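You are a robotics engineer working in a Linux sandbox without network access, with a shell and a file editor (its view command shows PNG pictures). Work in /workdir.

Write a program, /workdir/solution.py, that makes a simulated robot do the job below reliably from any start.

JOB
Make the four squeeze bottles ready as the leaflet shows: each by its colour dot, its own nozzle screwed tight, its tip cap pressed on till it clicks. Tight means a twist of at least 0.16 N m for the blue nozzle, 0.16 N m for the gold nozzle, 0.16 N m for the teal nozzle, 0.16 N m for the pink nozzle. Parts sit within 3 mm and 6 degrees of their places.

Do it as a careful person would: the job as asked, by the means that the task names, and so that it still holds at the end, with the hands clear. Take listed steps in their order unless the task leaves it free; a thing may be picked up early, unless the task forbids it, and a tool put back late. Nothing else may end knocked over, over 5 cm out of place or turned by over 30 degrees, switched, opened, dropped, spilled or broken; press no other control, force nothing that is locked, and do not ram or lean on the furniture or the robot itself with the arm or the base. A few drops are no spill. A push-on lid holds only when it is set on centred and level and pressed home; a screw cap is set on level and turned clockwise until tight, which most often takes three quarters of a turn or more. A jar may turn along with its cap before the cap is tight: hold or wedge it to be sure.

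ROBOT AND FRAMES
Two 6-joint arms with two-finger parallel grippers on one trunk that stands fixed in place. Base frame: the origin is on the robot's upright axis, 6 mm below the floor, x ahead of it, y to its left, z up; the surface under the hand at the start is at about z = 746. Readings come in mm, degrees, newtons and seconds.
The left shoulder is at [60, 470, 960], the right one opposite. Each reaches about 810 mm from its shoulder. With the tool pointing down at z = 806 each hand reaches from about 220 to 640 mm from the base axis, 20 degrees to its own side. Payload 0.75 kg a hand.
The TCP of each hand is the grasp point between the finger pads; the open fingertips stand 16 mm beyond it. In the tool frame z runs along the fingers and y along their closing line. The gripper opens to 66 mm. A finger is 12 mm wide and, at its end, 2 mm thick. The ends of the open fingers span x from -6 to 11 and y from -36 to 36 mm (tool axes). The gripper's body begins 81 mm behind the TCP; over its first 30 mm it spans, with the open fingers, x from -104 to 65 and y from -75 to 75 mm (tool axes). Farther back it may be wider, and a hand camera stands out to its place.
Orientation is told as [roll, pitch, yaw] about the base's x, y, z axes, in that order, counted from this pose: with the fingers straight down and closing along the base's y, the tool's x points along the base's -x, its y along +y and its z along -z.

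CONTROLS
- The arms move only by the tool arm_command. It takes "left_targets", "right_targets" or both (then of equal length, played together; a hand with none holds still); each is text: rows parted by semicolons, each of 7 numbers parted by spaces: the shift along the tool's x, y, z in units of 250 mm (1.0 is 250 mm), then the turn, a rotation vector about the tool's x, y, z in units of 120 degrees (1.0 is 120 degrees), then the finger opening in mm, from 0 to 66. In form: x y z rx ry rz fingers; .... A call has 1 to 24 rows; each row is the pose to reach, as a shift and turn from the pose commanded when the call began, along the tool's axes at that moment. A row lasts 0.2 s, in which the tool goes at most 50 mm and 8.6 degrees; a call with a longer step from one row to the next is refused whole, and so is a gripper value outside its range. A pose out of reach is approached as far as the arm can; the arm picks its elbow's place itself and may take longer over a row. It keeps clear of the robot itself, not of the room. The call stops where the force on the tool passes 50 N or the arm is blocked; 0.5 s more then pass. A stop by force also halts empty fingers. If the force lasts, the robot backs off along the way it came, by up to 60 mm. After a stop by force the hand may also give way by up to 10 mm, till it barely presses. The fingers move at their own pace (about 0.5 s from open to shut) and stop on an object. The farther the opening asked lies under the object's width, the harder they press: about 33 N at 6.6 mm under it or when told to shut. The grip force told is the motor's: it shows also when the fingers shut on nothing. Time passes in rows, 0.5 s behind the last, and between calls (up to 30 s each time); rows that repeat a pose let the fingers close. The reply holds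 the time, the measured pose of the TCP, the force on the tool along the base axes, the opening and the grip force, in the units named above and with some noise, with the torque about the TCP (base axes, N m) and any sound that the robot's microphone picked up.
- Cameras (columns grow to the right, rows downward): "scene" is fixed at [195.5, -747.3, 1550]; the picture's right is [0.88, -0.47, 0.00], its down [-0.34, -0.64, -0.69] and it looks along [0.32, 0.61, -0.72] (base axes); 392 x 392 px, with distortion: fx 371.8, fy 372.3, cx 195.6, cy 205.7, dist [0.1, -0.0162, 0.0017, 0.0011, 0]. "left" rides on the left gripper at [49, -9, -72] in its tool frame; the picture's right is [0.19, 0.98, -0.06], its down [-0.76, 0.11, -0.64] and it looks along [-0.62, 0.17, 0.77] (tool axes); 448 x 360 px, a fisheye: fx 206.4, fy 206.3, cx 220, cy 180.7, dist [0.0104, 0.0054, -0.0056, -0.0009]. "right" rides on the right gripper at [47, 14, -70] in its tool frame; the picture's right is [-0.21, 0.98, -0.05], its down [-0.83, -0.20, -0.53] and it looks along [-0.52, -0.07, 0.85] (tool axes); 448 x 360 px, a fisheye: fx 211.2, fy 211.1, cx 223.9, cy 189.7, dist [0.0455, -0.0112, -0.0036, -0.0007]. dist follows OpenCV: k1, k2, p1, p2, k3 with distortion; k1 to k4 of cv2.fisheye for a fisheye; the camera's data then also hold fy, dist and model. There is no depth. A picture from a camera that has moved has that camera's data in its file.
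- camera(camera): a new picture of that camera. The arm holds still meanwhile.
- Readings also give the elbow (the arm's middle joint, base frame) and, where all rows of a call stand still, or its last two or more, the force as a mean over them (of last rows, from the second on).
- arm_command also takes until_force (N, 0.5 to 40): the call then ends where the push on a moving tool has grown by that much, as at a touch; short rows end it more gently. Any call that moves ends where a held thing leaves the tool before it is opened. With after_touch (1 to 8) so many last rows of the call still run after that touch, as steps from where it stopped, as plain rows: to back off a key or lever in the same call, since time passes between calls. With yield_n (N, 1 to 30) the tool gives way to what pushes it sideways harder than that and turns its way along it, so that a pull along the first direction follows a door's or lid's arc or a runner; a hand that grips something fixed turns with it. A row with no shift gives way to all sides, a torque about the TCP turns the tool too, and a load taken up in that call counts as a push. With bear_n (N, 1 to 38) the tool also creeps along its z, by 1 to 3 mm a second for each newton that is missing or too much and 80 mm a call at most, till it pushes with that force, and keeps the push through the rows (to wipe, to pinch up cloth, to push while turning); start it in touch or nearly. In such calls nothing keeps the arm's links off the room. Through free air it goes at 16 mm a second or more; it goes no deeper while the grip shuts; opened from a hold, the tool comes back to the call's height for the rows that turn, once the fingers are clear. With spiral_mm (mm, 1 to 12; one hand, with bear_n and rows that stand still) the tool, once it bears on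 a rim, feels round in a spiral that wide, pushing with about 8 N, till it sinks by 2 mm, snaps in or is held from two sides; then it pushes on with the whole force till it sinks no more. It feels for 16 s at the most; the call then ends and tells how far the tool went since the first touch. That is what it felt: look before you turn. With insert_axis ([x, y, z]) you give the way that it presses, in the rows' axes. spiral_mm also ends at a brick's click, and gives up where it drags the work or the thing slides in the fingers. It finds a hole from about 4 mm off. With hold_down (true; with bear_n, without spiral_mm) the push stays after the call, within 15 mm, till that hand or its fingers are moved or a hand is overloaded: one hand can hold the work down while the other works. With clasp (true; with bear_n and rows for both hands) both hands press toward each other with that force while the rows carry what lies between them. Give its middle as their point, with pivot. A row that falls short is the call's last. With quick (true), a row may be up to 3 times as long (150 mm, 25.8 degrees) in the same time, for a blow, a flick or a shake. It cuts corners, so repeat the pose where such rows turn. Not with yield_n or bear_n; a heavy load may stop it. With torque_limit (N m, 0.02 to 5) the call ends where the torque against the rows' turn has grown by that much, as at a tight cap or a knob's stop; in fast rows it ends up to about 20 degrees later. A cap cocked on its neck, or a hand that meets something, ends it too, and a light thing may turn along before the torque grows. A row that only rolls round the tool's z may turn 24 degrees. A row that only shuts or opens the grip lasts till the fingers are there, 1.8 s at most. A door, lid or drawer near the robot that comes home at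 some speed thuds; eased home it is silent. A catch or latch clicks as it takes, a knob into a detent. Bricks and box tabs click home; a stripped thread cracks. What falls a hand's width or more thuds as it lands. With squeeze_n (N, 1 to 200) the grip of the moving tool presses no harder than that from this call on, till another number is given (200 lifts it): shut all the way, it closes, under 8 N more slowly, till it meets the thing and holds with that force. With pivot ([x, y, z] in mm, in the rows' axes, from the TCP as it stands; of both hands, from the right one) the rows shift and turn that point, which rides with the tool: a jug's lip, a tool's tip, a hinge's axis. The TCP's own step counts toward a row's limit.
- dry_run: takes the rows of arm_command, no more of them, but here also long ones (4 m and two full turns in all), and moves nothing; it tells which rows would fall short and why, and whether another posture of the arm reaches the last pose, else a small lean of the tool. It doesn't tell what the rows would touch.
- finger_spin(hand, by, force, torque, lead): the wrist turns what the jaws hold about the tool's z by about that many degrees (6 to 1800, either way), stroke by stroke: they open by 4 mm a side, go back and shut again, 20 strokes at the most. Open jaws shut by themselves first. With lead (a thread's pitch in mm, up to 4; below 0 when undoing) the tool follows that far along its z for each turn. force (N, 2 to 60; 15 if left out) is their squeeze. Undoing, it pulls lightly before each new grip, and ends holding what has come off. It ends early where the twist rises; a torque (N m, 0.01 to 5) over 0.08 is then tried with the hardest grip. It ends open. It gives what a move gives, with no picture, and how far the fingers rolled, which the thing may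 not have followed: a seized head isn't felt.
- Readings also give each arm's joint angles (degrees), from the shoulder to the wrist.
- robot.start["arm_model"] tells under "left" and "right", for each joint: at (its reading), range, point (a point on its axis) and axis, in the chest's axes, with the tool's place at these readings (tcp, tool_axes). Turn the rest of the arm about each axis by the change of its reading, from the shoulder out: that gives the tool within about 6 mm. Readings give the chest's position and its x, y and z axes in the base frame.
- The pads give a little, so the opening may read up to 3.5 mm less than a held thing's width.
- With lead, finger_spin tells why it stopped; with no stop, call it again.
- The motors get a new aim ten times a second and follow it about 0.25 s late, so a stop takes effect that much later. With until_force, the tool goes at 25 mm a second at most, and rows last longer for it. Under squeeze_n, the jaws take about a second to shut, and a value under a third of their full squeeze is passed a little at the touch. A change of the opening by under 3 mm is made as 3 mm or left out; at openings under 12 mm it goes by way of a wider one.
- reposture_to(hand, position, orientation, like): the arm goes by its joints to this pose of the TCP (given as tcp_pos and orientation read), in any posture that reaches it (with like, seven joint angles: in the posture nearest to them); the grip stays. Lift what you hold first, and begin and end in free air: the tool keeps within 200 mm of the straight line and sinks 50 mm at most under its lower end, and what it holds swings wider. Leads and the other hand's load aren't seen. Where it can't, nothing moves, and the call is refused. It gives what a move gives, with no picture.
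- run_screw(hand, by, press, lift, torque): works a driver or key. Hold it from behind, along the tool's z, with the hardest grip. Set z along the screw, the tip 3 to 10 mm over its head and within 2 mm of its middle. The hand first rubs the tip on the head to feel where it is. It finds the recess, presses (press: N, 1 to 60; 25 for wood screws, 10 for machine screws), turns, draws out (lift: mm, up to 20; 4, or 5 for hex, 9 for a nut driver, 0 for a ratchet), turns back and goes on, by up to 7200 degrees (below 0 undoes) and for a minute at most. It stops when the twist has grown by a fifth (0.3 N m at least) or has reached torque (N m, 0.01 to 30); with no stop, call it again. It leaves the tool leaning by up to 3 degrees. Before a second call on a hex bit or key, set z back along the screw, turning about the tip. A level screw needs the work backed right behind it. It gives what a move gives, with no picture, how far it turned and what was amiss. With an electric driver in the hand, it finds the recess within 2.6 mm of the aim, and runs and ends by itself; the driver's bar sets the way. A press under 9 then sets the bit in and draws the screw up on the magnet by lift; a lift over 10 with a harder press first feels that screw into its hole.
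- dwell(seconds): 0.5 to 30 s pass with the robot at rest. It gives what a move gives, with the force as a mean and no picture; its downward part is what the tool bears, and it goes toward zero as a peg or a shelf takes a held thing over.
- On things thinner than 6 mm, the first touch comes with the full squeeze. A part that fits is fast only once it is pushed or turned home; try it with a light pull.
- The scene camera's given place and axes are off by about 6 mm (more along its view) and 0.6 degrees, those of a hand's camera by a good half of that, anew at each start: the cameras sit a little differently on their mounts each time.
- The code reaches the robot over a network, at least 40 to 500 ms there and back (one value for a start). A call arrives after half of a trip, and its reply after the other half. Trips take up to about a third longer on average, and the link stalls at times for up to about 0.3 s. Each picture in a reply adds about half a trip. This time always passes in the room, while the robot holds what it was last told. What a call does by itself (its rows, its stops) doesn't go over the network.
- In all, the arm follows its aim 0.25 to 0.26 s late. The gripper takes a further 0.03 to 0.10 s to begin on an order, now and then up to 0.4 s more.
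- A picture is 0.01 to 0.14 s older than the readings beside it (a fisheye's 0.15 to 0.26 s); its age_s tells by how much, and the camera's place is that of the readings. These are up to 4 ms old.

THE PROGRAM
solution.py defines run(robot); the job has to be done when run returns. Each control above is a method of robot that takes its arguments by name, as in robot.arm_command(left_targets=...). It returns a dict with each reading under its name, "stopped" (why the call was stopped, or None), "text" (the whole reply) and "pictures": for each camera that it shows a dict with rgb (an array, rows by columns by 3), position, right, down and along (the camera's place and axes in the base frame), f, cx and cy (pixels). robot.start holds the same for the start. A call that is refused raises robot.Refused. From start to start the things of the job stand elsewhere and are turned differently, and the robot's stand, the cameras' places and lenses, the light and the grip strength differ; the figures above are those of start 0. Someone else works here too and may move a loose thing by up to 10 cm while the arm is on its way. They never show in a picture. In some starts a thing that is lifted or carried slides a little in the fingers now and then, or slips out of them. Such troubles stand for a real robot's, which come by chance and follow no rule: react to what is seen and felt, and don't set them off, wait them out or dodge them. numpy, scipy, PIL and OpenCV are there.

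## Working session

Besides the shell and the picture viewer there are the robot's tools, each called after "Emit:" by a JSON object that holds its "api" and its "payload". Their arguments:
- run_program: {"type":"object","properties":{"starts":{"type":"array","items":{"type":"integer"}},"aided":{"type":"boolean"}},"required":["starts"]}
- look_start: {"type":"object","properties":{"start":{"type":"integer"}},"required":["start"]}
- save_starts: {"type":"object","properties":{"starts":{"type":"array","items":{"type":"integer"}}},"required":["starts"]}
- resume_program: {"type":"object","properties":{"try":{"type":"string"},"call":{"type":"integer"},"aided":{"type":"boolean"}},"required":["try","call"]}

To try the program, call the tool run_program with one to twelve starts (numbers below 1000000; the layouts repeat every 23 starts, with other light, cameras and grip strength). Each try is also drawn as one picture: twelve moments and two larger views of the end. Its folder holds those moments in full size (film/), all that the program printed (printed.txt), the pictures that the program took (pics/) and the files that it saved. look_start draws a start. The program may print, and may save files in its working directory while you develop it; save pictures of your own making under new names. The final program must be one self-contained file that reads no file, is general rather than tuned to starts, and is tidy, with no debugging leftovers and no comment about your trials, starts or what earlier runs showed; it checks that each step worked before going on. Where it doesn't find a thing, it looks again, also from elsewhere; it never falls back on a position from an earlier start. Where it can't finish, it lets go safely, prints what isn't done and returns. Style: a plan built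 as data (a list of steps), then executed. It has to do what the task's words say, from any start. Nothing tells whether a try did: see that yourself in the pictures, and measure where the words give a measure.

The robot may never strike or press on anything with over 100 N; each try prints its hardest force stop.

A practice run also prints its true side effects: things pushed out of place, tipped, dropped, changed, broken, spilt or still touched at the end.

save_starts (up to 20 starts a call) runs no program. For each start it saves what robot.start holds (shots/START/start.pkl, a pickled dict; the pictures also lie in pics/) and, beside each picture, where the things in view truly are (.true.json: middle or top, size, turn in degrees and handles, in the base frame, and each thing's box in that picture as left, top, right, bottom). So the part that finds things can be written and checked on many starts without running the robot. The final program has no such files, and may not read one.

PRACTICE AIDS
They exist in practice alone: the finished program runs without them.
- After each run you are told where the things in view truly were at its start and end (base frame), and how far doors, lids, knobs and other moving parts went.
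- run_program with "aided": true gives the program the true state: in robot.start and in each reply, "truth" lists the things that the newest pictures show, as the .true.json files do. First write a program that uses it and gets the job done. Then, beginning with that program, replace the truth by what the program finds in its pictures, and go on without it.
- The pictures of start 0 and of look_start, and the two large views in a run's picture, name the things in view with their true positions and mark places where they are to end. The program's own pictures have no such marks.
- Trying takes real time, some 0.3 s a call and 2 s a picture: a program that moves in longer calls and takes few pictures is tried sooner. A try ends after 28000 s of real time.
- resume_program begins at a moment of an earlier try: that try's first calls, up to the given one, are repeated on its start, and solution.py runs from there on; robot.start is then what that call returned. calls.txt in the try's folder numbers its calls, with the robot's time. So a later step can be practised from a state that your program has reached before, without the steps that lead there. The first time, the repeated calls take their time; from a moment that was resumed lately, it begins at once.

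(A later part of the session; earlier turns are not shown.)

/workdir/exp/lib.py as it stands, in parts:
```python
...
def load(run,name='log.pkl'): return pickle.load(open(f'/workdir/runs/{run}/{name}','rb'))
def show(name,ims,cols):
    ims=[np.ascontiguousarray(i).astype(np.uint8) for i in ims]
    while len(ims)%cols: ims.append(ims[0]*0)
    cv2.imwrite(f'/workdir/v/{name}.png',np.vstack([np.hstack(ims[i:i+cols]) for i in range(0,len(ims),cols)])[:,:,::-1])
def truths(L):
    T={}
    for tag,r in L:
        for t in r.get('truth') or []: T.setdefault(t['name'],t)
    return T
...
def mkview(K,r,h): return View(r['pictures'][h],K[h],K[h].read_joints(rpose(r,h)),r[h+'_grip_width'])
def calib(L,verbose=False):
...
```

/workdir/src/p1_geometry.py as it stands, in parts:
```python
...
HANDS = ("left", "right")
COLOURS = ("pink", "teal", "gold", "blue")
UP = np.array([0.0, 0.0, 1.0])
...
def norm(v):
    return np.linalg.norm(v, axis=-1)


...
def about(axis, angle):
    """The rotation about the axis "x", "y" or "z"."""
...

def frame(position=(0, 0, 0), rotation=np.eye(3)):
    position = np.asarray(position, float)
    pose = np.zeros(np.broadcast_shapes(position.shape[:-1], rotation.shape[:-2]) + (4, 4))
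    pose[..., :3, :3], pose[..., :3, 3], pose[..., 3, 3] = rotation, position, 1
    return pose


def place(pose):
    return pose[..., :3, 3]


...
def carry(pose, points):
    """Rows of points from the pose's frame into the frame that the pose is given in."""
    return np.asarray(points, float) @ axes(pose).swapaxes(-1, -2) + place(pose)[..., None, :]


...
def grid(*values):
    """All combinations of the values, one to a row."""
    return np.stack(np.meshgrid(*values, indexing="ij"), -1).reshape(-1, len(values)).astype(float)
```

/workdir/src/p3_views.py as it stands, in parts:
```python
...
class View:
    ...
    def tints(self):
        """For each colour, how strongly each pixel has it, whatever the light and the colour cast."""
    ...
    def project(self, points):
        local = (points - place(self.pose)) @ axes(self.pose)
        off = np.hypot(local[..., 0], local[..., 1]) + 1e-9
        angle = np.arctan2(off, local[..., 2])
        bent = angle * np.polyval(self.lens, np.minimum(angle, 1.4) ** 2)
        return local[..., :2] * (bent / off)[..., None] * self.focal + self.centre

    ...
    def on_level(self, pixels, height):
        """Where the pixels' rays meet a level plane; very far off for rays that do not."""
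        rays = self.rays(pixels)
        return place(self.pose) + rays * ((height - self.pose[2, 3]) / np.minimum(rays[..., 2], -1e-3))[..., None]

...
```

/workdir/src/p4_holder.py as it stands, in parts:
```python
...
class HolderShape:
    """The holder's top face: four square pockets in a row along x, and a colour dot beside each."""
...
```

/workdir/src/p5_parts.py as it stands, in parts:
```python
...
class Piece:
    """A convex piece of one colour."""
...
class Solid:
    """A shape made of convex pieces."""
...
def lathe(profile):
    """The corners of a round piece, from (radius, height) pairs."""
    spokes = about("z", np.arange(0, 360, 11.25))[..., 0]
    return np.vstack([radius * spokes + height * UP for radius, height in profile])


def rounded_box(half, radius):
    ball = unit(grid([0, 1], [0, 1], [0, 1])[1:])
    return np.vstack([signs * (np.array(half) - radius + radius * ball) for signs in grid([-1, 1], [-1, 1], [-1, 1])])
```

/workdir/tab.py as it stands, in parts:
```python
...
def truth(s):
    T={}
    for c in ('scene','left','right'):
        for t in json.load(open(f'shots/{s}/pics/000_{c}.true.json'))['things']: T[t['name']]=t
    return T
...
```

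```bash
cd /workdir && cat tab.py | head -40; python3 tab.py | head -120; cat exp/t12.py; cat exp/t10.py
```

```text
import json,pickle,numpy as np
def truth(s):
    T={}
    for c in ('scene','left','right'):
        for t in json.load(open(f'shots/{s}/pics/000_{c}.true.json'))['things']: T[t['name']]=t
    return T
if __name__=='__main__':
  names=set()
  for s in list(range(25))+[26]:
    T=truth(s); names|=set(T)
    def f(n):
        if n not in T: return '-'
        t=T[n]; return '%d,%d,%d/%d/%d'%(*t['centre'],t['yaw'],t['tilt'])
    C=['blue','gold','teal','pink']
    print(s,'H',f('squeeze bottle holder'),T['squeeze bottle holder']['size'],T['blue squeeze bottle']['size'],T['blue nozzle']['size'],T['blue tip cap']['size'])
    print('  B',*[f(c+' squeeze bottle') for c in C])
    print('  N',*[f(c+' nozzle') for c in C])
    print('  C',*[f(c+' tip cap') for c in C])
  print(names)
0 H 580,-228,766/-12/0 [278.0, 99.0, 40.0] [40.0, 40.0, 97.0] [29.0, 29.0, 44.0] [13.0, 13.0, 21.0]
  B 564,260,804/74/0 620,38,804/157/0 687,218,804/171/0 559,185,804/171/0
  N 591,-555,777/87/0 623,-378,770/-58/90 656,-433,770/-44/90 539,-484,770/-27/90
  C 392,-399,753/-50/90 444,-524,762/54/90 514,-337,762/-99/90 308,-428,753/-25/90
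1 H 510,148,764/-45/0 [261.0, 93.0, 37.0] [37.0, 37.0, 91.0] [28.0, 28.0, 41.0] [12.0, 12.0, 20.0]
  B 342,368,800/28/0 380,545,800/100/0 547,465,800/165/0 553,555,800/147/0
  N 710,-226,768/-102/90 608,-155,768/27/90 635,-50,768/6/90 655,-132,768/-108/90
  C 495,-213,760/149/90 448,-141,760/-3/90 421,-76,760/-120/90 443,-262,760/62/90
2 H 471,-66,752/88/0 [276.0, 99.0, 39.0] [39.0, 39.0, 97.0] [29.0, 29.0, 43.0] [13.0, 13.0, 21.0]
  B 416,250,789/100/0 322,274,789/86/0 394,49,752/174/90 517,144,789/-53/0
  N 630,-478,747/62/90 643,-283,755/153/90 652,-339,755/-167/90 547,-326,755/-63/90
  C 247,-252,739/-57/90 467,-427,747/62/90 391,-251,747/-50/90 250,-328,739/138/90
3 H 579,-78,766/54/0 [280.0, 100.0, 40.0] [40.0, 40.0, 98.0] [30.0, 30.0, 44.0] [13.0, 13.0, 21.0]
  B 662,145,803/145/0 590,325,803/-117/0 428,199,803/102/0 514,183,803/-111/0
  N 570,-472,776/134/0 621,-242,769/10/90 639,-310,769/-142/90 534,-304,769/47/90
  C 365,-363,761/-72/90 383,-416,761/-148/90 336,-221,752/-30/90 410,-376,765/-54/0
4 H 597,154,754/-73/0 [277.0, 99.0, 40.0] [40.0, 40.0, 97.0] [29.0, 29.0, 44.0] [13.0, 13.0, 21.0]
  B 434,605,791/50/0 535,401,791/-37/0 435,447,791/-13/0 633,544,791/134/0
  N 582,-73,757/149/90 587,-251,757/-136/90 645,-24,757/140/90 525,-92,757/134/90
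  C 436,-171,749/-103/90 306,-191,740/68/90 440,-31,749/-103/90 455,-94,749/-114/90
5 H 467,-100,769/-93/0 [277.0, 99.0, 40.0] [40.0, 40.0, 97.0] [29.0, 29.0, 44.0] [13.0, 13.0, 21.0]
  B 509,341,807/-178/0 608,135,807/152/0 407,131,797/-53/0 549,200,807/22/0
  N 462,-557,773/78/90 437,-435,773/49/90 508,-457,773/-179/90 543,-369,773/131/90
  C 257,-300,755/39/90 297,-454,765/66/90 334,-327,765/-98/90 341,-457,765/34/90
6 H 517,30,752/-12/0 [268.0, 96.0, 38.0] [38.0, 38.0, 94.0] [28.0, 28.0, 42.0] [13.0, 13.0, 20.0]
  B 486,241,789/-40/0 456,361,789/-173/0 579,353,789/-155/0 555,223,789/38/0
  N 511,-377,756/-98/90 642,-188,743/156/114 626,-359,756/122/90 605,-429,756/-148/90
  C 401,-292,739/52/90 363,-351,739/-77/90 443,-197,739/-44/90 415,-400,739/-33/90
7 H 505,-150,762/11/0 [263.0, 94.0, 38.0] [38.0, 38.0, 92.0] [28.0, 28.0, 41.0] [12.0, 12.0, 20.0]
  B 555,295,797/8/0 571,228,797/-8/0 341,89,789/-129/0 420,231,797/-104/0
  N 480,-399,765/-90/90 615,-328,765/-16/90 601,-437,765/-148/90 576,-387,765/-37/90
  C 251,-302,749/70/90 413,-445,758/94/90 422,-275,758/-111/90 318,-380,749/-117/90
8 H 487,-2,765/78/0 [271.0, 97.0, 39.0] [39.0, 39.0, 95.0] [29.0, 29.0, 43.0] [13.0, 13.0, 20.0]
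  B 601,192,803/-123/0 457,384,793/133/0 730,369,803/126/0 489,273,803/-107/0
  N 591,-301,770/-65/90 543,-214,770/-65/90 428,-234,770/176/90 539,-415,770/-52/90
  C 344,-211,752/-93/90 407,-275,762/-127/90 303,-152,752/-32/90 385,-329,762/-15/90
9 H 624,87,760/-116/0 [277.0, 99.0, 40.0] [40.0, 40.0, 97.0] [29.0, 29.0, 44.0] [13.0, 13.0, 21.0]
  B 696,341,798/-151/0 360,348,788/25/0 435,317,788/70/0 618,360,798/-25/0
  N 628,-353,755/68/90 637,-275,764/78/90 646,-86,764/148/90 547,-292,764/33/90
  C 406,-133,756/71/90 308,-291,746/12/90 421,-189,756/-170/90 471,-302,756/-93/90
10 H 510,122,752/15/0 [266.0, 95.0, 38.0] [38.0, 38.0, 93.0] [28.0, 28.0, 42.0] [13.0, 13.0, 20.0]
  B 454,318,788/-72/0 657,418,788/75/0 372,452,788/135/0 577,522,788/65/0
  N 674,-263,752/80/114 628,-149,755/-158/90 680,-209,755/-58/90 599,-216,752/136/114
  C 479,-192,747/-131/90 488,-351,748/92/90 415,-145,747/97/90 506,-256,748/-145/90
11 H 494,27,767/-177/0 [269.0, 96.0, 38.0] [38.0, 38.0, 94.0] [28.0, 28.0, 42.0] [13.0, 13.0, 20.0]
  B 553,433,804/-33/0 525,236,804/-84/0 376,244,804/-150/0 387,340,804/-86/0
  N 746,-382,759/21/114 587,-152,771/-150/90 639,-283,771/-79/90 533,-241,771/-153/90
  C 463,-225,764/120/90 440,-387,754/103/90 421,-207,763/103/90 466,-309,764/-130/90
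12 H 532,26,763/123/0 [269.0, 96.0, 38.0] [38.0, 38.0, 94.0] [28.0, 28.0, 42.0] [13.0, 13.0, 20.0]
  B 641,309,800/-171/0 514,327,800/-156/0 441,238,791/-174/0 416,464,800/15/0
  N 497,-161,767/-25/90 630,-214,767/118/90 548,-331,767/-141/90 506,-261,767/9/90
  C 366,-195,759/150/90 371,-352,759/63/90 425,-108,750/4/90 253,-184,750/-155/90
13 H 521,-8,756/-26/0 [262.0, 93.0, 37.0] [37.0, 37.0, 92.0] [28.0, 28.0, 41.0] [12.0, 12.0, 20.0]
  B 597,197,792/145/0 390,392,792/-122/0 414,173,792/-24/0 523,294,792/-49/0
  N 668,-382,760/-75/93 531,-311,760/60/90 624,-443,760/42/90 669,-239,760/151/90
  C 480,-368,752/-176/90 423,-388,752/140/90 360,-247,744/16/90 433,-448,752/153/90
14 H 512,-97,755/180/0 [272.0, 97.0, 39.0] [39.0, 39.0, 95.0] [29.0, 29.0, 43.0] [13.0, 13.0, 20.0]
  B 576,126,792/21/0 390,193,792/-124/0 525,262,792/-14/0 368,307,792/-69/0
  N 596,-441,766/153/0 677,-246,759/58/90 660,-387,759/-164/90 576,-323,759/106/90
  C 469,-300,751/169/90 489,-514,742/176/90 394,-363,751/-57/90 303,-269,742/-90/90
15 H 535,-112,768/164/0 [276.0, 99.0, 39.0] [39.0, 39.0, 97.0] [29.0, 29.0, 43.0] [13.0, 13.0, 21.0]
  B 511,181,806/-143/0 670,253,806/5/0 560,297,806/-45/0 521,100,806/2/0
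  N 595,-486,773/166/90 589,-347,773/73/90 575,-543,773/33/90 499,-385,773/28/90
  C 360,-365,755/-29/90 212,-382,755/90/90 410,-357,765/43/90 274,-328,755/-83/90
16 H 542,33,750/-34/0 [266.0, 95.0, 38.0] [38.0, 38.0, 93.0] [28.0, 28.0, 42.0] [13.0, 13.0, 20.0]
  B 718,371,787/73/0 506,312,787/122/0 607,273,787/87/0 532,377,787/-88/0
  N 563,-206,755/-135/90 550,-287,755/89/90 482,-206,755/117/90 638,-207,755/-47/90
  C 369,-236,747/-144/90 399,-173,747/-151/90 447,-59,738/65/90 274,-101,738/119/90
17 H 506,-75,758/11/0 [273.0, 97.0, 39.0] [39.0, 39.0, 95.0] [29.0, 29.0, 43.0] [13.0, 13.0, 20.0]
  B 636,86,795/57/0 645,216,795/-29/0 436,209,786/-93/0 536,325,795/87/0
  N 599,-496,762/113/90 580,-276,762/-140/90 483,-329,762/-174/90 608,-392,762/-176/90
  C 415,-317,754/52/90 430,-445,754/54/90 419,-264,754/33/90 307,-301,745/-72/90
18 H 473,-105,762/164/0 [276.0, 98.0, 39.0] [39.0, 39.0, 96.0] [29.0, 29.0, 43.0] [13.0, 13.0, 21.0]
  B 670,306,799/82/0 428,211,799/106/0 634,143,799/121/0 -
  N 562,-443,766/82/90 485,-489,766/-17/90 490,-295,766/-12/90 485,-361,766/-46/90
  C 343,-371,758/32/90 207,-385,749/0/90 376,-278,758/61/90 351,-316,758/-112/90
19 H 555,59,755/-168/0 [269.0, 96.0, 38.0] [38.0, 38.0, 94.0] [28.0, 28.0, 42.0] [13.0, 13.0, 20.0]
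  B 540,324,792/-57/0 462,452,792/-171/0 409,326,792/-62/0 632,285,792/157/0
  N 565,-203,759/158/90 652,-143,750/-73/90 447,-245,759/7/90 624,-356,759/102/90
  C 425,-349,751/-50/90 370,-297,751/-85/90 367,-174,751/-3/90 412,-314,755/93/0
20 H 525,68,764/169/0 [273.0, 98.0, 39.0] [39.0, 39.0, 96.0] [29.0, 29.0, 43.0] [13.0, 13.0, 20.0]
  B 464,352,801/-113/0 405,231,801/-69/0 570,286,801/110/0 547,399,801/-14/0
  N 673,-390,768/-102/90 602,-158,768/-55/90 680,-215,768/32/16 508,-242,768/145/90
  C 431,-243,760/172/90 454,-371,760/143/90 321,-205,750/-99/90 403,-358,760/122/90
21 H 536,-135,760/176/0 [271.0, 97.0, 39.0] [39.0, 39.0, 95.0] [29.0, 29.0, 43.0] [13.0, 13.0, 20.0]
  B 489,197,797/-80/0 647,122,797/-127/0 549,275,797/156/0 658,240,797/110/0
  N 693,-488,752/-166/114 619,-297,761/118/114 605,-390,761/115/114 528,-431,761/-80/114
  C 382,-336,756/-144/90 346,-439,747/-177/90 372,-250,756/113/90 395,-376,760/82/0
22 H 498,121,768/111/0 [268.0, 96.0, 38.0] [38.0, 38.0, 94.0] [28.0, 28.0, 42.0] [13.0, 13.0, 20.0]
  B 350,532,805/57/0 275,506,805/70/0 327,341,805/131/0 386,486,805/-29/0
  N 521,-190,772/87/90 668,-166,772/-3/90 698,-105,763/173/90 578,-98,772/-40/90
  C 423,-98,764/177/90 460,-312,764/-170/90 440,-185,764/16/90 431,-208,764/151/90
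23 H 580,-228,766/-12/0 [278.0, 99.0, 40.0] [40.0, 40.0, 97.0] [29.0, 29.0, 44.0] [13.0, 13.0, 21.0]
  B 564,260,804/74/0 620,38,804/157/0 687,218,804/171/0 559,185,804/171/0
  N 591,-555,777/87/0 623,-378,770/-58/90 656,-433,770/-44/90 539,-484,770/-27/90
  C 392,-399,753/-50/90 444,-524,762/54/90 514,-337,762/-99/90 308,-428,753/-25/90
24 H 510,148,764/-45/0 [261.0, 93.0, 37.0] [37.0, 37.0, 91.0] [28.0, 28.0, 41.0] [12.0, 12.0, 20.0]
  B 342,368,800/28/0 380,545,800/100/0 547,465,800/165/0 553,555,800/147/0
  N 710,-226,768/-102/90 608,-155,768/27/90 635,-50,768/6/90 655,-132,768/-108/90
  C 495,-213,760/149/90 448,-141,760/-3/90 421,-76,760/-120/90 443,-262,760/62/90
26 H 579,-78,766/54/0 [280.0, 100.0, 40.0] [40.0, 40.0, 98.0] [30.0, 30.0, 44.0] [13.0, 13.0, 21.0]
  B 662,145,803/145/0 590,325,803/-117/0 428,199,803/102/0 514,183,803/-111/0
  N 570,-472,776/134/0 621,-242,769/10/90 639,-310,769/-142/90 534,-304,769/47/90
  C 365,-363,761/-72/90 383,-416,761/-148/90 336,-221,752/-30/90 410,-376,765/-54/0
{'blue nozzle', 'blue squeeze bottle', 'teal tip cap', 'gold tip cap', 'bottle board', 'gold squeeze bottle', 'pink tip cap', 'nozzle board', 'pink squeeze bottle', 'teal squeeze bottle', 'teal nozzle', 'pink nozzle', 'squeeze bottle holder', 'gold nozzle', 'blue tip cap'}
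from lib import *
from scipy.optimize import minimize
L=load('010_start8'); K,C=calib(L); S=C.shape.scale
R=[mkview(K,r,list(r['pictures'])[0]) for tag,r in L if tag=='close']; off=np.array([3.9,-.3,1.3]); T=truths(L)
A=[mkview(K,r,list(r['pictures'])[0]) for tag,r in L if tag in('view','survey') and 'left' in r['pictures']]
def nozzle(g): return Solid([Piece(S*lathe([(g[0],-g[1]),(g[0],g[1])]),'teal'),Piece(S*lathe([(g[2],g[1]),(g[3],g[4])]),'white'),Piece(S*lathe([(g[5],g[4]),(g[5],g[6]-1),(g[5]-.8,g[6])]),'white')])
def cap(g): return Solid([Piece(S*lathe([(g[0],-g[1]),(g[0],g[2]),(g[3],g[1])]),'blue')])
def bottle(g,c='gold'): return Solid([Piece(S*rounded_box([g[0],g[0],g[1]],g[2]),c),Piece(S*lathe([(g[3],g[1]),(g[4],g[5])]),c),Piece(S*lathe([(g[6],g[5]),(g[6],g[7])]),'white')])
def draw(v,sh,pose,w,size=300):
    u=v.project(place(pose)).astype(int); k=size/(2*w); im=cv2.resize(cv2.getRectSubPix(v.raw,(2*w,2*w),(u[0]-.5,u[1]-.5)),(size,size),interpolation=cv2.INTER_CUBIC)
    for p in v.project(carry(pose,sh.outline(carry(inverse(pose),[place(v.pose)])[0])[0])): cv2.circle(im,tuple(np.round((p-u+w+.5)*k-.5).astype(int)),1,(255,0,0),-1)
    return im
def refine(mk,g,items):
    g=np.array(g,float)
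    for it in range(5):
        H=np.eye(len(g))*.5; b=np.zeros(len(g))
        for item in items:
            m=(lambda g:mk(g,item[2])) if len(item)>2 else mk
            f=fit_shape(m(g),item[0],item[1],[5,5,5,15,15,15],(6,4,3,2,1.5) if it==0 else (3,2,1.5)); item[0]=f.pose
            Js=[];rs=[];ws=[]
            for v in item[1]:
                P,px,n,w=find_edges(m(g),f.pose,v,2.5,v.free)
                def miss(g,pose):
                    X,o,al,_=m(g).outline(carry(inverse(pose),[place(v.pose)])[0]); U=v.project(carry(pose,X)); t=unit(v.project(carry(pose,X+.1*al))-U); N=t[:,::-1]*[1,-1]
                    j=norm(px[:,None]-U).argmin(1); return np.sum((U[j]-px)*N[j],1)*np.sign(np.sum(N[j]*n,1))
                r=miss(g,f.pose); J=np.array([(miss(g+.1*e,f.pose)-r)/.1 for e in np.eye(len(g))]+[(miss(g,nudged(f.pose,.1*e))-r)/.1 for e in np.eye(6)]).T
                Js.append(J); rs.append(r); ws.append(w/(1+(r/1.)**2)*(np.abs(J).max(1)<5))
            J=np.vstack(Js); r=np.concatenate(rs); w=np.concatenate(ws); M=J.T*w@J+1e-3*np.eye(J.shape[1]); y=J.T*w@r; k=len(g)
            X=M[:k,k:]@np.linalg.inv(M[k:,k:]); H+=M[:k,:k]-X@M[k:,:k]; b+=y[:k]-X@y[k:]
        g-=np.linalg.solve(H,b)
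    print(g,f.quality,place(f.pose)-off,lean(f.pose),C.table); return g
ims=[]
c=np.array(T['teal nozzle']['centre'])+off
def best(sh,c,V,d): return max((fit_shape(sh,frame(c,about('z',a)@about('y',90))@frame([0,0,d]),V,[5,5,3,15,15,15],(8,6,4,2)) for a in range(0,360,30)),key=lambda f:f.hits).pose
g=[14.8,8,8.5,6,23,3.3,36]; it=[[best(nozzle(g),c,R[:5],-14),R[:5]]]; g=refine(nozzle,g,it); ims+=[draw(v,nozzle(g),it[0][0],65) for v in R[:4]]
g=[6.6,10.5,7,4.3]; it=[[best(cap(g),np.array(T['blue tip cap']['centre'])+off,R[5:10],0),R[5:10]]]; g=refine(cap,g,it); ims+=[draw(v,cap(g),it[0][0],30) for v in R[5:9]]
it=[]
for col in ('gold','pink','blue'):
    t=T[col+' squeeze bottle']; p=frame(np.array(t['centre'])+off-[0,0,11],about('z',t['yaw']))
    it.append([p,[v for v in R[10:]+A if v.sees(place(p)[None])[0] and norm(place(p)-place(v.pose))<300],col])
g=refine(bottle,[20,38,3,16,11,45,10.5,60],it); ims+=[draw(v,bottle(g),p,70) for p,V,_ in it[:2] for v in V[:2]]
show('a',ims,4)
from lib import *
L=load(sys.argv[1]); K=kins(L[0][1]); ims=[]
for tag,r in L:
    if tag==sys.argv[2]:
        v=mkview(K,r,list(r['pictures'])[0]); im=v.raw.copy(); im[cv2.morphologyEx(v.free,cv2.MORPH_GRADIENT,np.ones((2,2)))>0]=(0,255,0); ims.append(cv2.resize(im,None,fx=.7,fy=.7,interpolation=cv2.INTER_AREA))
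show('a',ims,5)
```

View /workdir/start0/pics/000_scene.png

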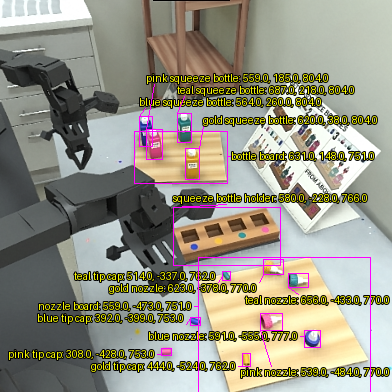

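```bash
cd /workdir && cat > exp/t13.py <<'E'
import sys; sys.path.insert(0,'/workdir'); 
from lib import *
os.chdir('/workdir')
from tab import truth
st=pickle.load(open('shots/0/start.pkl','rb'))
for h in HANDS: print(h,st['arm_model'][h]['range'])
print(truth(0)['nozzle board'],truth(0)['pink nozzle'])
ims=[]
for s in range(23):
    T=truth(s); out=[]
    B=[T[b] for b in ('nozzle board','bottle board') if b in T]
    P={n:np.array(t['centre']) for n,t in T.items() if n.split()[0] in COLOURS}
    def sd(p):
        r=[]
        for b in B:
            l=np.abs(about('z',-b['yaw'])@(p-b['centre']))[:2]-np.array(b['size'][:2])/2
            r.append(norm(np.maximum(l,0))+min(l.max(),0))
        return min(r,key=abs)
    H=T['squeeze bottle holder']; hp=carry(frame(H['centre'],about('z',H['yaw'])),HolderShape(H['size'][0]/280).pockets)
    print(s,[(np.round(b['centre'][:2]).astype(int).tolist(),round(b['yaw']),b['size'][:2]) for b in B],'capedge',[round(sd(p)) for n,p in P.items() if 'cap' in n],'mind',round(min(norm(a[:2]-b[:2]) for a,b in itertools.combinations(P.values(),2))),'L',norm(hp[:,:2]-[60,470]).round(),'R',norm(hp[:,:2]-[60,-470]).round())
    ims.append(cv2.resize(cv2.imread(f'shots/{s}/pics/000_scene.png')[:,:,::-1],(300,300),interpolation=cv2.INTER_AREA))
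show('a',ims,6)
E
cd exp && python3 t13.py
```

```text
left [[-175.0, 175.0], [-104.0, 70.0], [0.0, 0.0], [2.0, 178.0], [-175.0, 175.0], [-105.0, 126.0], [-175.0, 175.0]]
right [[-175.0, 175.0], [-104.0, 70.0], [0.0, 0.0], [2.0, 178.0], [-175.0, 175.0], [-105.0, 126.0], [-175.0, 175.0]]
{'name': 'nozzle board', 'centre': [559.0, -473.0, 751.0], 'size': [262.0, 296.0, 9.0], 'yaw': -105.0, 'tilt': 0, 'foot_top_z': [746.0, 755.0], 'box': [144, 149, 286, 262]} {'name': 'pink nozzle', 'centre': [539.0, -484.0, 770.0], 'size': [29.0, 29.0, 44.0], 'yaw': -27.0, 'tilt': 90, 'foot_top_z': [755.0, 785.0], 'box': [195, 206, 212, 228]}
0 [([559, -473], -105, [262.0, 296.0]), ([631, 148], -117, [262.0, 296.0])] capedge [32, -50, -11, 106] mind 64 L [794. 841. 890. 942.] R [504. 553. 605. 659.]
1 [([565, -159], -82, [244.0, 298.0]), ([493, 451], -94, [244.0, 298.0])] capedge [-72, -36, -18, -14] mind 52 L [464. 524. 585. 646.] R [791. 777. 768. 763.]
2 [([530, -351], -86, [249.0, 291.0]), ([452, 241], -89, [249.0, 291.0])] capedge [130, -53, -14, 132] mind 57 L [749. 696. 645. 598.] R [504. 548. 595. 646.]
3 [([503, -364], -95, [261.0, 298.0]), ([576, 228], -101, [261.0, 298.0])] capedge [-11, -34, 30, -57] mind 47 L [771. 754. 741. 735.] R [554. 617. 680. 744.]
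4 [([535, -136], -92, [256.0, 277.0])] capedge [-41, 88, -26, -57] mind 60 L [561. 605. 653. 703.] R [886. 848. 813. 782.]
5 [([428, -430], -103, [258.0, 266.0]), ([576, 216], -118, [258.0, 266.0])] capedge [63, -11, -18, -54] mind 44 L [632. 680. 731. 784.] R [628. 579. 533. 492.]
6 [([611, -356], -109, [243.0, 275.0]), ([557, 268], -85, [243.0, 275.0])] capedge [82, 99, 73, 33] mind 70 L [552. 604. 658. 713.] R [642. 669. 700. 736.]
7 [([484, -398], -92, [245.0, 281.0]), ([541, 185], -92, [245.0, 281.0])] capedge [96, -71, -2, 26] mind 56 L [722. 744. 770. 800.] R [469. 523. 579. 637.]
8 [([490, -292], -99, [262.0, 276.0])] capedge [19, -53, 69, -40] mind 46 L [691. 650. 612. 579.] R [549. 602. 658. 714.]
9 [([562, -224], -79, [257.0, 283.0])] capedge [-6, 121, -10, -37] mind 58 L [683. 686. 695. 710.] R [888. 826. 765. 704.]
10 [([565, -209], -74, [249.0, 297.0])] capedge [-71, -9, -22, -79] mind 54 L [511. 544. 583. 625.] R [677. 724. 773. 824.]
11 [([557, -242], -67, [260.0, 268.0]), ([474, 344], -92, [260.0, 268.0])] capedge [-54, 30, -22, -24] mind 46 L [692. 647. 606. 568.] R [724. 677. 632. 591.]
12 [([505, -244], -92, [231.0, 297.0]), ([530, 373], -93, [231.0, 297.0])] capedge [-8, -3, 18, 105] mind 82 L [739. 677. 615. 554.] R [661. 670. 685. 706.]
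13 [([563, -332], -91, [269.0, 286.0]), ([487, 286], -95, [269.0, 286.0])] capedge [-61, -4, 61, -15] mind 60 L [575. 633. 691. 750.] R [636. 650. 670. 695.]
14 [([534, -363], -95, [261.0, 299.0]), ([526, 232], -79, [261.0, 299.0])] capedge [-73, 24, -10, 89] mind 84 L [794. 751. 712. 676.] R [659. 606. 557. 510.]
15 [([499, -456], -102, [249.0, 262.0]), ([592, 174], -137, [249.0, 262.0])] capedge [24, 165, -23, 116] mind 51 L [837. 783. 729. 678.] R [652. 609. 569. 535.]
16 [([501, -241], -112, [265.0, 274.0])] capedge [-13, -17, 16, 126] mind 70 L [556. 619. 681. 743.] R [695. 700. 710. 726.]
17 [([523, -361], -104, [265.0, 275.0]), ([602, 192], -109, [265.0, 275.0])] capedge [-22, -28, -13, 87] mind 53 L [657. 683. 713. 748.] R [520. 572. 628. 684.]
18 [([469, -381], -101, [269.0, 283.0]), ([567, 234], -109, [269.0, 283.0])] capedge [-16, 115, -31, -13] mind 45 L [791. 738. 688. 640.] R [603. 563. 528. 498.]
19 [([507, -275], -82, [256.0, 290.0])] capedge [-53, -6, -8, -45] mind 37 L [712. 669. 630. 596.] R [800. 746. 694. 644.]
20 [([522, -287], -78, [261.0, 303.0])] capedge [-69, -62, 28, -20] mind 53 L [703. 647. 591. 538.] R [757. 721. 689. 661.]
21 [([504, -351], -88, [239.0, 299.0]), ([630, 203], -110, [239.0, 299.0])] capedge [-28, 11, -14, -40] mind 42 L [842. 797. 755. 715.] R [655. 603. 553. 506.]
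22 [([555, -162], -78, [262.0, 275.0])] capedge [-22, -4, -20, -7] mind 25 L [640. 584. 529. 476.] R [683. 713. 747. 785.]
```

View /workdir/v/a.png

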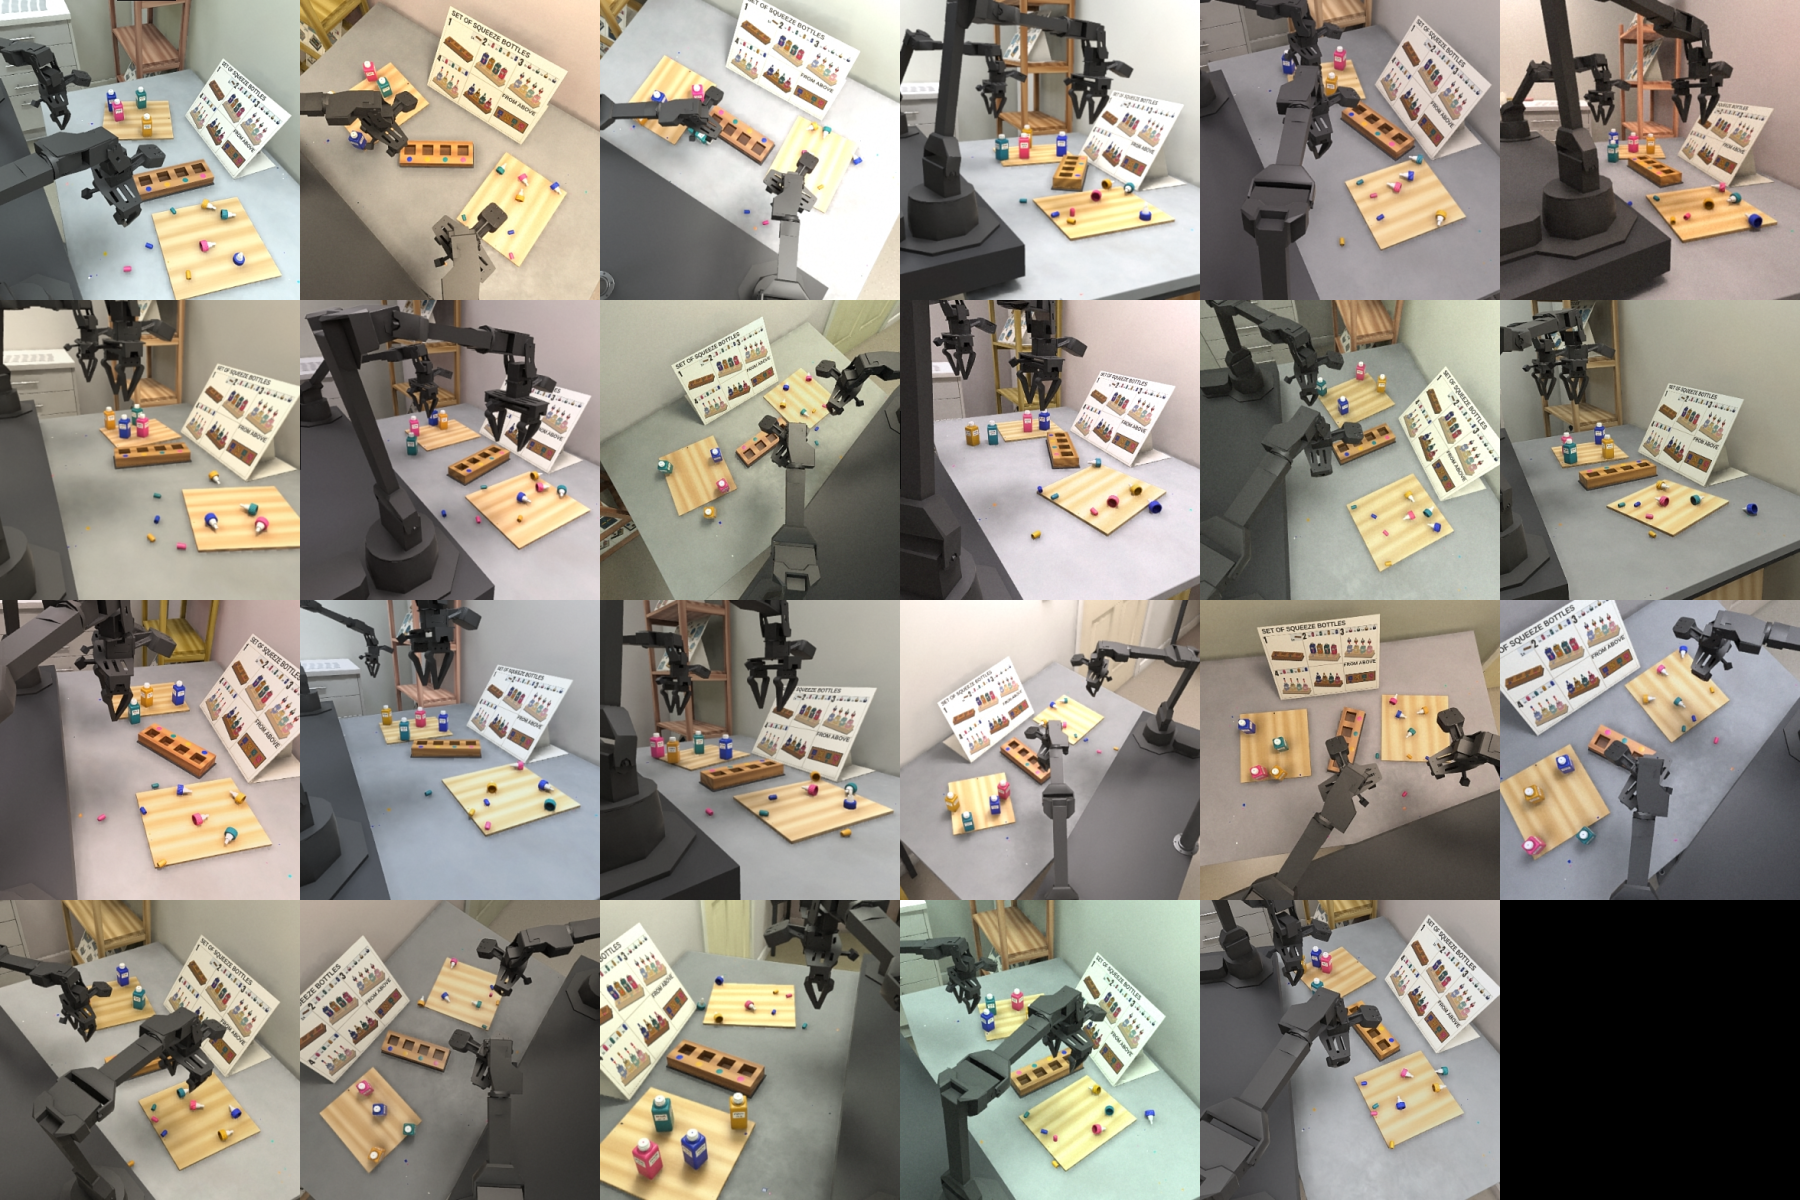

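```bash
cd /workdir && cat > exp/t14.py <<'E'
from lib import *
ims=[]
def proj(p,P):
    R=np.array([p['right'],p['down'],p['along']]); L=(np.array(P,float)-p['position'])@R.T
    return cv2.projectPoints(L,np.zeros(3),np.zeros(3),np.array([[p['f'],0,p['cx']],[0,p['fy'],p['cy']],[0,0,1.]]),np.array(p['dist'],float))[0][:,0],L
X,Y,Z0,Z1=map(float,sys.argv[1:5])
for s in (3,5,14,7,16,1):
    p=pickle.load(open(f'/workdir/shots/{s}/start.pkl','rb'))['pictures']['scene']
    im=cv2.resize((255*(np.asarray(p['rgb'])/255)**.55).astype(np.uint8),None,fx=1.5,fy=1.5,interpolation=cv2.INTER_CUBIC)
    for a,b in [((X,-Y,Z1),(X,Y,Z1)),((X,-Y,Z0),(X,Y,Z0)),((X,-Y,Z0),(X,-Y,Z1)),((X,-Y,Z1),(0,-Y,Z1)),((X,-Y,Z0),(0,-Y,Z0))]:
        u,L=proj(p,np.linspace(a,b,int(norm(np.subtract(a,b))/12)))
        for q,l in zip(u,L):
            if l[2]>0 and norm(l[:2])/l[2]<.8: cv2.circle(im,tuple((q*1.5).astype(int)),1,(255,0,0),-1)
    ims.append(im)
show('a',ims,3)
E
cd exp && python3 t14.py 170 580 790 840
```

```text
(no output)
```

View /workdir/v/a.png

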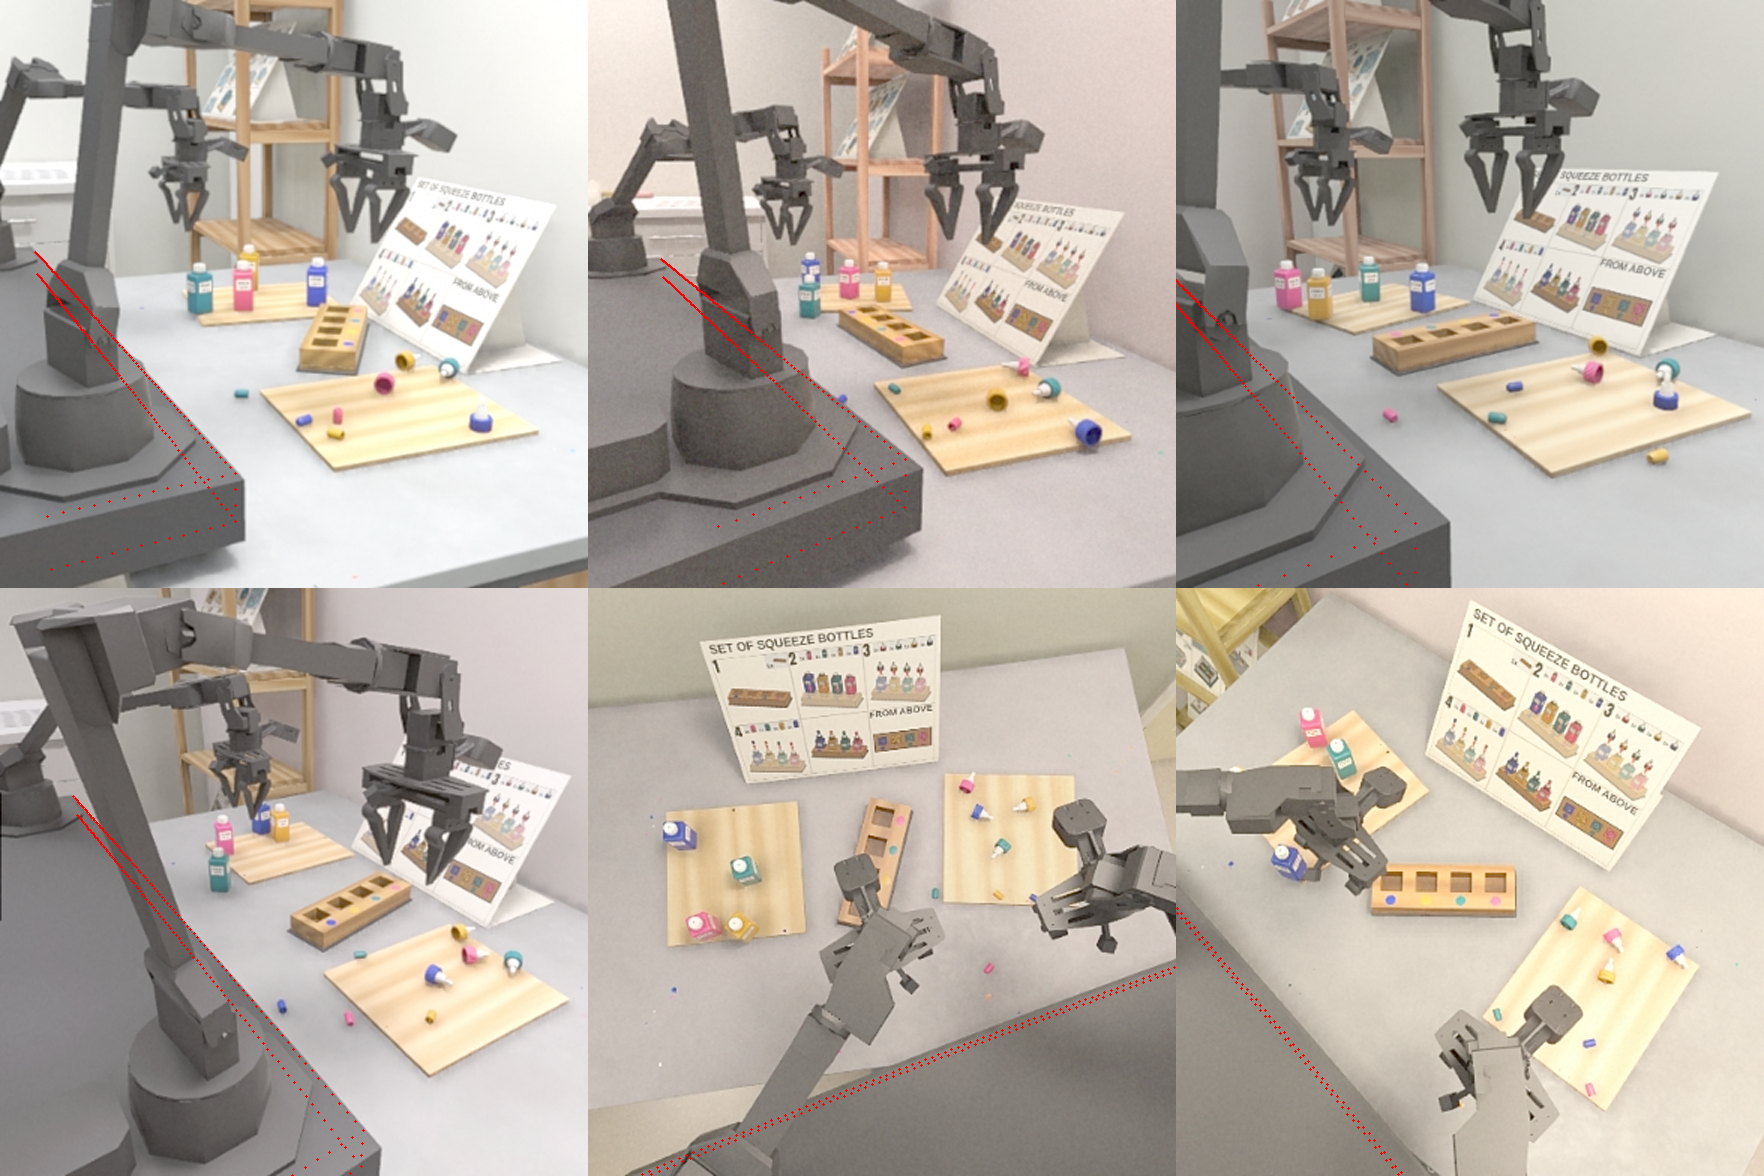

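```bash
cd /workdir && cat >> src/p5_parts.py <<'E'
class Part:
    """A loose part. The sizes are those of a set whose holder is 280 mm long."""

    NAME = ""
    BODY, WHITE = [], []     # corners of the coloured and of the white pieces
    RESTS = ()               # the leans at which it can lie on the table
    SIDES = 0                # flat sides round its axis

    def __init__(self, colour, scale):
        self.colour, self.scale = colour, scale
        self.shape = Solid([Piece(scale * corners, colour) for corners in self.BODY]
                           + [Piece(scale * corners, "white") for corners in self.WHITE])
        self.body = self.shape.pieces[0].corners
        self.radius = self.body[:, 0].max()
        self.foot, self.top = self.shape.corners[:, 2].min(), self.shape.corners[:, 2].max()
        self.pose = None

    def __str__(self):
        return f"{self.colour} {self.NAME}"

    def resting(self, spot, rotation):
        """The pose in which its lowest point is level with the spot."""
        return frame(spot - (rotation[..., 2, :] @ self.shape.corners.T).min(-1)[..., None] * UP, rotation)

    def floor(self, pose):
        return carry(pose, self.shape.corners)[:, 2].min()


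class Bottle(Part):
    NAME, RESTS, SIDES = "bottle", (0, 90), 4
    BODY = [rounded_box([19.8, 19.8, 40.2], 4.9), lathe([(16, 40.2), (11, 45.4)])]
    WHITE = [lathe([(11.2, 45.4), (11.2, 56.5)])]


class Nozzle(Part):
    NAME, RESTS = "nozzle", (0, 90, 114)
    BODY = [lathe([(14.85, -8.2), (14.85, 8.2)])]
    WHITE = [lathe([(9.1, 8.2), (6.2, 22.6)]), lathe([(3.5, 22.6), (3.5, 34.2), (2.7, 35.2)])]


class Cap(Part):
    NAME, RESTS = "tip cap", (0, 90, 180)
    BODY = [lathe([(6.45, -10.4), (6.45, 7.3), (4.5, 10.4)])]


def patches(view, colour):
    """The connected patches of a colour, as (mask, middle pixel), at several strengths."""
    tint = view.tints[colour] * view.free
    for level in (0.3, 0.45, 0.6, 0.72) if colour == "gold" else (0.12, 0.3):
        mask = cv2.morphologyEx((tint > level).astype(np.uint8), cv2.MORPH_CLOSE, np.ones((3, 3)))
        for contour in cv2.findContours(mask, cv2.RETR_EXTERNAL, cv2.CHAIN_APPROX_SIMPLE)[0]:
            hull = cv2.convexHull(contour).astype(np.float32)
            if cv2.contourArea(hull) > 12:
                yield hull


def overlap(hull, pixels):
    """How well the hull of the pixels matches a hull, from 0 to 1."""
    other = cv2.convexHull(pixels.astype(np.float32))
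    common = cv2.intersectConvexConvex(hull, other)[0]
    return common / (cv2.contourArea(hull) + cv2.contourArea(other) - common + 1e-6)


def guesses(part, view, level, allowed):
    """Poses of the part lying at about that level that explain patches of its colour, each with a merit."""
    attitudes = np.vstack([grid(range(0, 360, 15) if rest % 180 else range(0, 90, 15) if part.SIDES else [0], [rest])
                           for rest in part.RESTS])
    poses = part.resting(level * UP, about("z", attitudes[:, 0]) @ about("y", attitudes[:, 1]))
    for hull in patches(view, part.colour):
        moments = cv2.moments(hull)
        poses[:, :3, 3] = view.on_level(np.array([moments["m10"], moments["m01"]]) / moments["m00"], poses[:, 2, 3])
        width = np.sqrt(moments["m00"]) * norm(place(poses[0]) - place(view.pose)) / view.focal[0]
        if 0.9 * part.radius < width < 4.5 * part.radius and allowed(place(poses[0])):
            for pose, pixels in zip(poses, view.project(carry(poses, part.body))):
                yield overlap(hull, pixels), pose.copy()


E
cat > exp/t15.py <<'E'
from lib import *
for run in sys.argv[1:]:
    L=load(run); K,C=calib(L); S=C.shape.scale; T=truths(L); off=place(C.pose)-T['squeeze bottle holder']['centre']-[0,0,20*S]
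    A=[mkview(K,r,list(r['pictures'])[0]) for tag,r in L if tag in('view','survey')]; print(run,len(A))
    for kind,nm in ((Bottle,'squeeze bottle'),(Nozzle,'nozzle'),(Cap,'tip cap')):
        for c in COLOURS:
            p=kind(c,S); t=time.time(); tr=np.array(T[c+' '+nm]['centre'])+off
            G=[(m,pose,i) for i,v in enumerate(A) for m,pose in guesses(p,v,C.table+4.5,lambda s:185<s[0]<820 and abs(s[1])<720 and norm(s-place(v.pose))<520)]
            good=[max([m for m,pose,j in G if j==i and norm(place(pose)-tr)<25],default=0) for i in range(len(A))]
            bad=sorted([(round(m,2),place(pose).round().tolist()) for m,pose,j in G if norm(place(pose)-tr)>50],reverse=True)[:1]
            print(p,len(G),'%.1fs'%(time.time()-t),np.sort(good)[::-1][:6],bad)
E
cd exp && python3 t15.py 010_start8 006_start12 006_start20
```

```text
010_start8 30
pink bottle 1560 0.3s [0.93 0.92 0.88 0.87 0.75 0.7 ] [(0.77, [539.0, 296.0, 771.0])]
teal bottle 840 0.1s [0.9  0.34 0.   0.   0.   0.  ] [(0.52, [782.0, 399.0, 771.0])]
gold bottle 4080 0.2s [0.9  0.9  0.46 0.   0.   0.  ] [(0.86, [486.0, -29.0, 771.0])]
blue bottle 1620 0.1s [0.94 0.94 0.93 0.92 0.92 0.91] [(0.77, [611.0, 236.0, 771.0])]
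pink nozzle 4165 0.1s [0.9  0.89 0.87 0.84 0.84 0.82] [(0.8, [770.0, -130.0, 766.0])]
teal nozzle 3871 0.1s [0.92 0.86 0.86 0.86 0.84 0.82] [(0.86, [805.0, -126.0, 766.0])]
gold nozzle 8477 0.3s [0.95 0.94 0.94 0.93 0.93 0.93] [(0.8, [459.0, 374.0, 768.0])]
blue nozzle 4410 0.2s [0.89 0.89 0.88 0.87 0.87 0.87] [(0.84, [677.0, 195.0, 768.0])]
pink tip cap 3224 0.1s [0.7  0.66 0.65 0.57 0.45 0.  ] [(0.83, [553.0, 59.0, 758.0])]
teal tip cap 3068 0.1s [0.9  0.9  0.9  0.89 0.88 0.87] [(0.91, [449.0, -254.0, 758.0])]
gold tip cap 4550 0.2s [0.87 0.87 0.86 0.84 0.81 0.8 ] [(0.86, [546.0, -210.0, 758.0])]
blue tip cap 2886 0.1s [0.9  0.89 0.88 0.88 0.86 0.86] [(0.81, [511.0, -119.0, 758.0])]
006_start12 46
pink bottle 840 0.3s [0.81 0.6  0.   0.   0.   0.  ] [(0.29, [805.0, -25.0, 767.0])]
teal bottle 2760 0.1s [0.92 0.92 0.92 0.92 0.92 0.92] [(0.47, [419.0, 328.0, 767.0])]
gold bottle 6540 0.3s [0.95 0.93 0.92 0.9  0.9  0.89] [(0.9, [818.0, -125.0, 767.0])]
blue bottle 2520 0.1s [0.93 0.93 0.91 0.91 0.91 0.9 ] [(0.77, [675.0, 335.0, 767.0])]
pink nozzle 5978 0.2s [0.79 0.78 0.77 0.76 0.61 0.58] [(0.86, [797.0, -16.0, 762.0])]
teal nozzle 6713 0.3s [0.91 0.84 0.84 0.78 0.75 0.72] [(0.88, [809.0, 62.0, 764.0])]
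gold nozzle 12397 0.5s [0.88 0.87 0.87 0.85 0.85 0.85] [(0.81, [790.0, -72.0, 762.0])]
blue nozzle 5929 0.3s [0.92 0.92 0.9  0.9  0.9  0.9 ] [(0.81, [441.0, 224.0, 764.0])]
pink tip cap 4550 0.2s [0.88 0.85 0.84 0.84 0.84 0.84] [(0.87, [487.0, -296.0, 754.0])]
teal tip cap 4160 0.2s [0.91 0.9  0.9  0.9  0.89 0.89] [(0.85, [563.0, 68.0, 754.0])]
gold tip cap 10088 0.5s [0.82 0.78 0.73 0.66 0.22 0.  ] [(0.88, [562.0, 349.0, 754.0])]
blue tip cap 4160 0.2s [0.9  0.89 0.88 0.88 0.88 0.86] [(0.88, [566.0, -316.0, 754.0])]
006_start20 46
pink bottle 1620 0.3s [0.78 0.7  0.59 0.24 0.   0.  ] [(0.65, [591.0, 450.0, 771.0])]
teal bottle 2940 0.1s [0.94 0.93 0.93 0.93 0.91 0.9 ] [(0.81, [608.0, 312.0, 771.0])]
gold bottle 8250 0.4s [0.94 0.94 0.93 0.93 0.93 0.93] [(0.82, [574.0, 52.0, 791.0])]
blue bottle 1950 0.1s [0.9  0.89 0.87 0.86 0.85 0.55] [(0.71, [481.0, 403.0, 771.0])]
pink nozzle 5341 0.2s [0.84 0.78 0.76 0.73 0.63 0.52] [(0.95, [652.0, 93.0, 768.0])]
teal nozzle 6076 0.3s [0.85 0.81 0.78 0.76 0.75 0.75] [(0.86, [584.0, 298.0, 768.0])]
gold nozzle 13867 0.6s [0.96 0.95 0.94 0.94 0.94 0.94] [(0.88, [417.0, 239.0, 768.0])]
blue nozzle 3626 0.2s [0.91 0.88 0.86 0.58 0.   0.  ] [(0.78, [469.0, 354.0, 768.0])]
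pink tip cap 3822 0.2s [0.77 0.64 0.28 0.28 0.23 0.  ] [(0.89, [537.0, -275.0, 758.0])]
teal tip cap 3978 0.2s [0.87 0.85 0.85 0.85 0.84 0.84] [(0.85, [820.0, -34.0, 758.0])]
gold tip cap 6474 0.3s [0.91 0.87 0.84 0.74 0.   0.  ] [(0.86, [607.0, -157.0, 758.0])]
blue tip cap 3328 0.2s [0.81 0.81 0.76 0.68 0.62 0.6 ] [(0.83, [649.0, 63.0, 758.0])]
```

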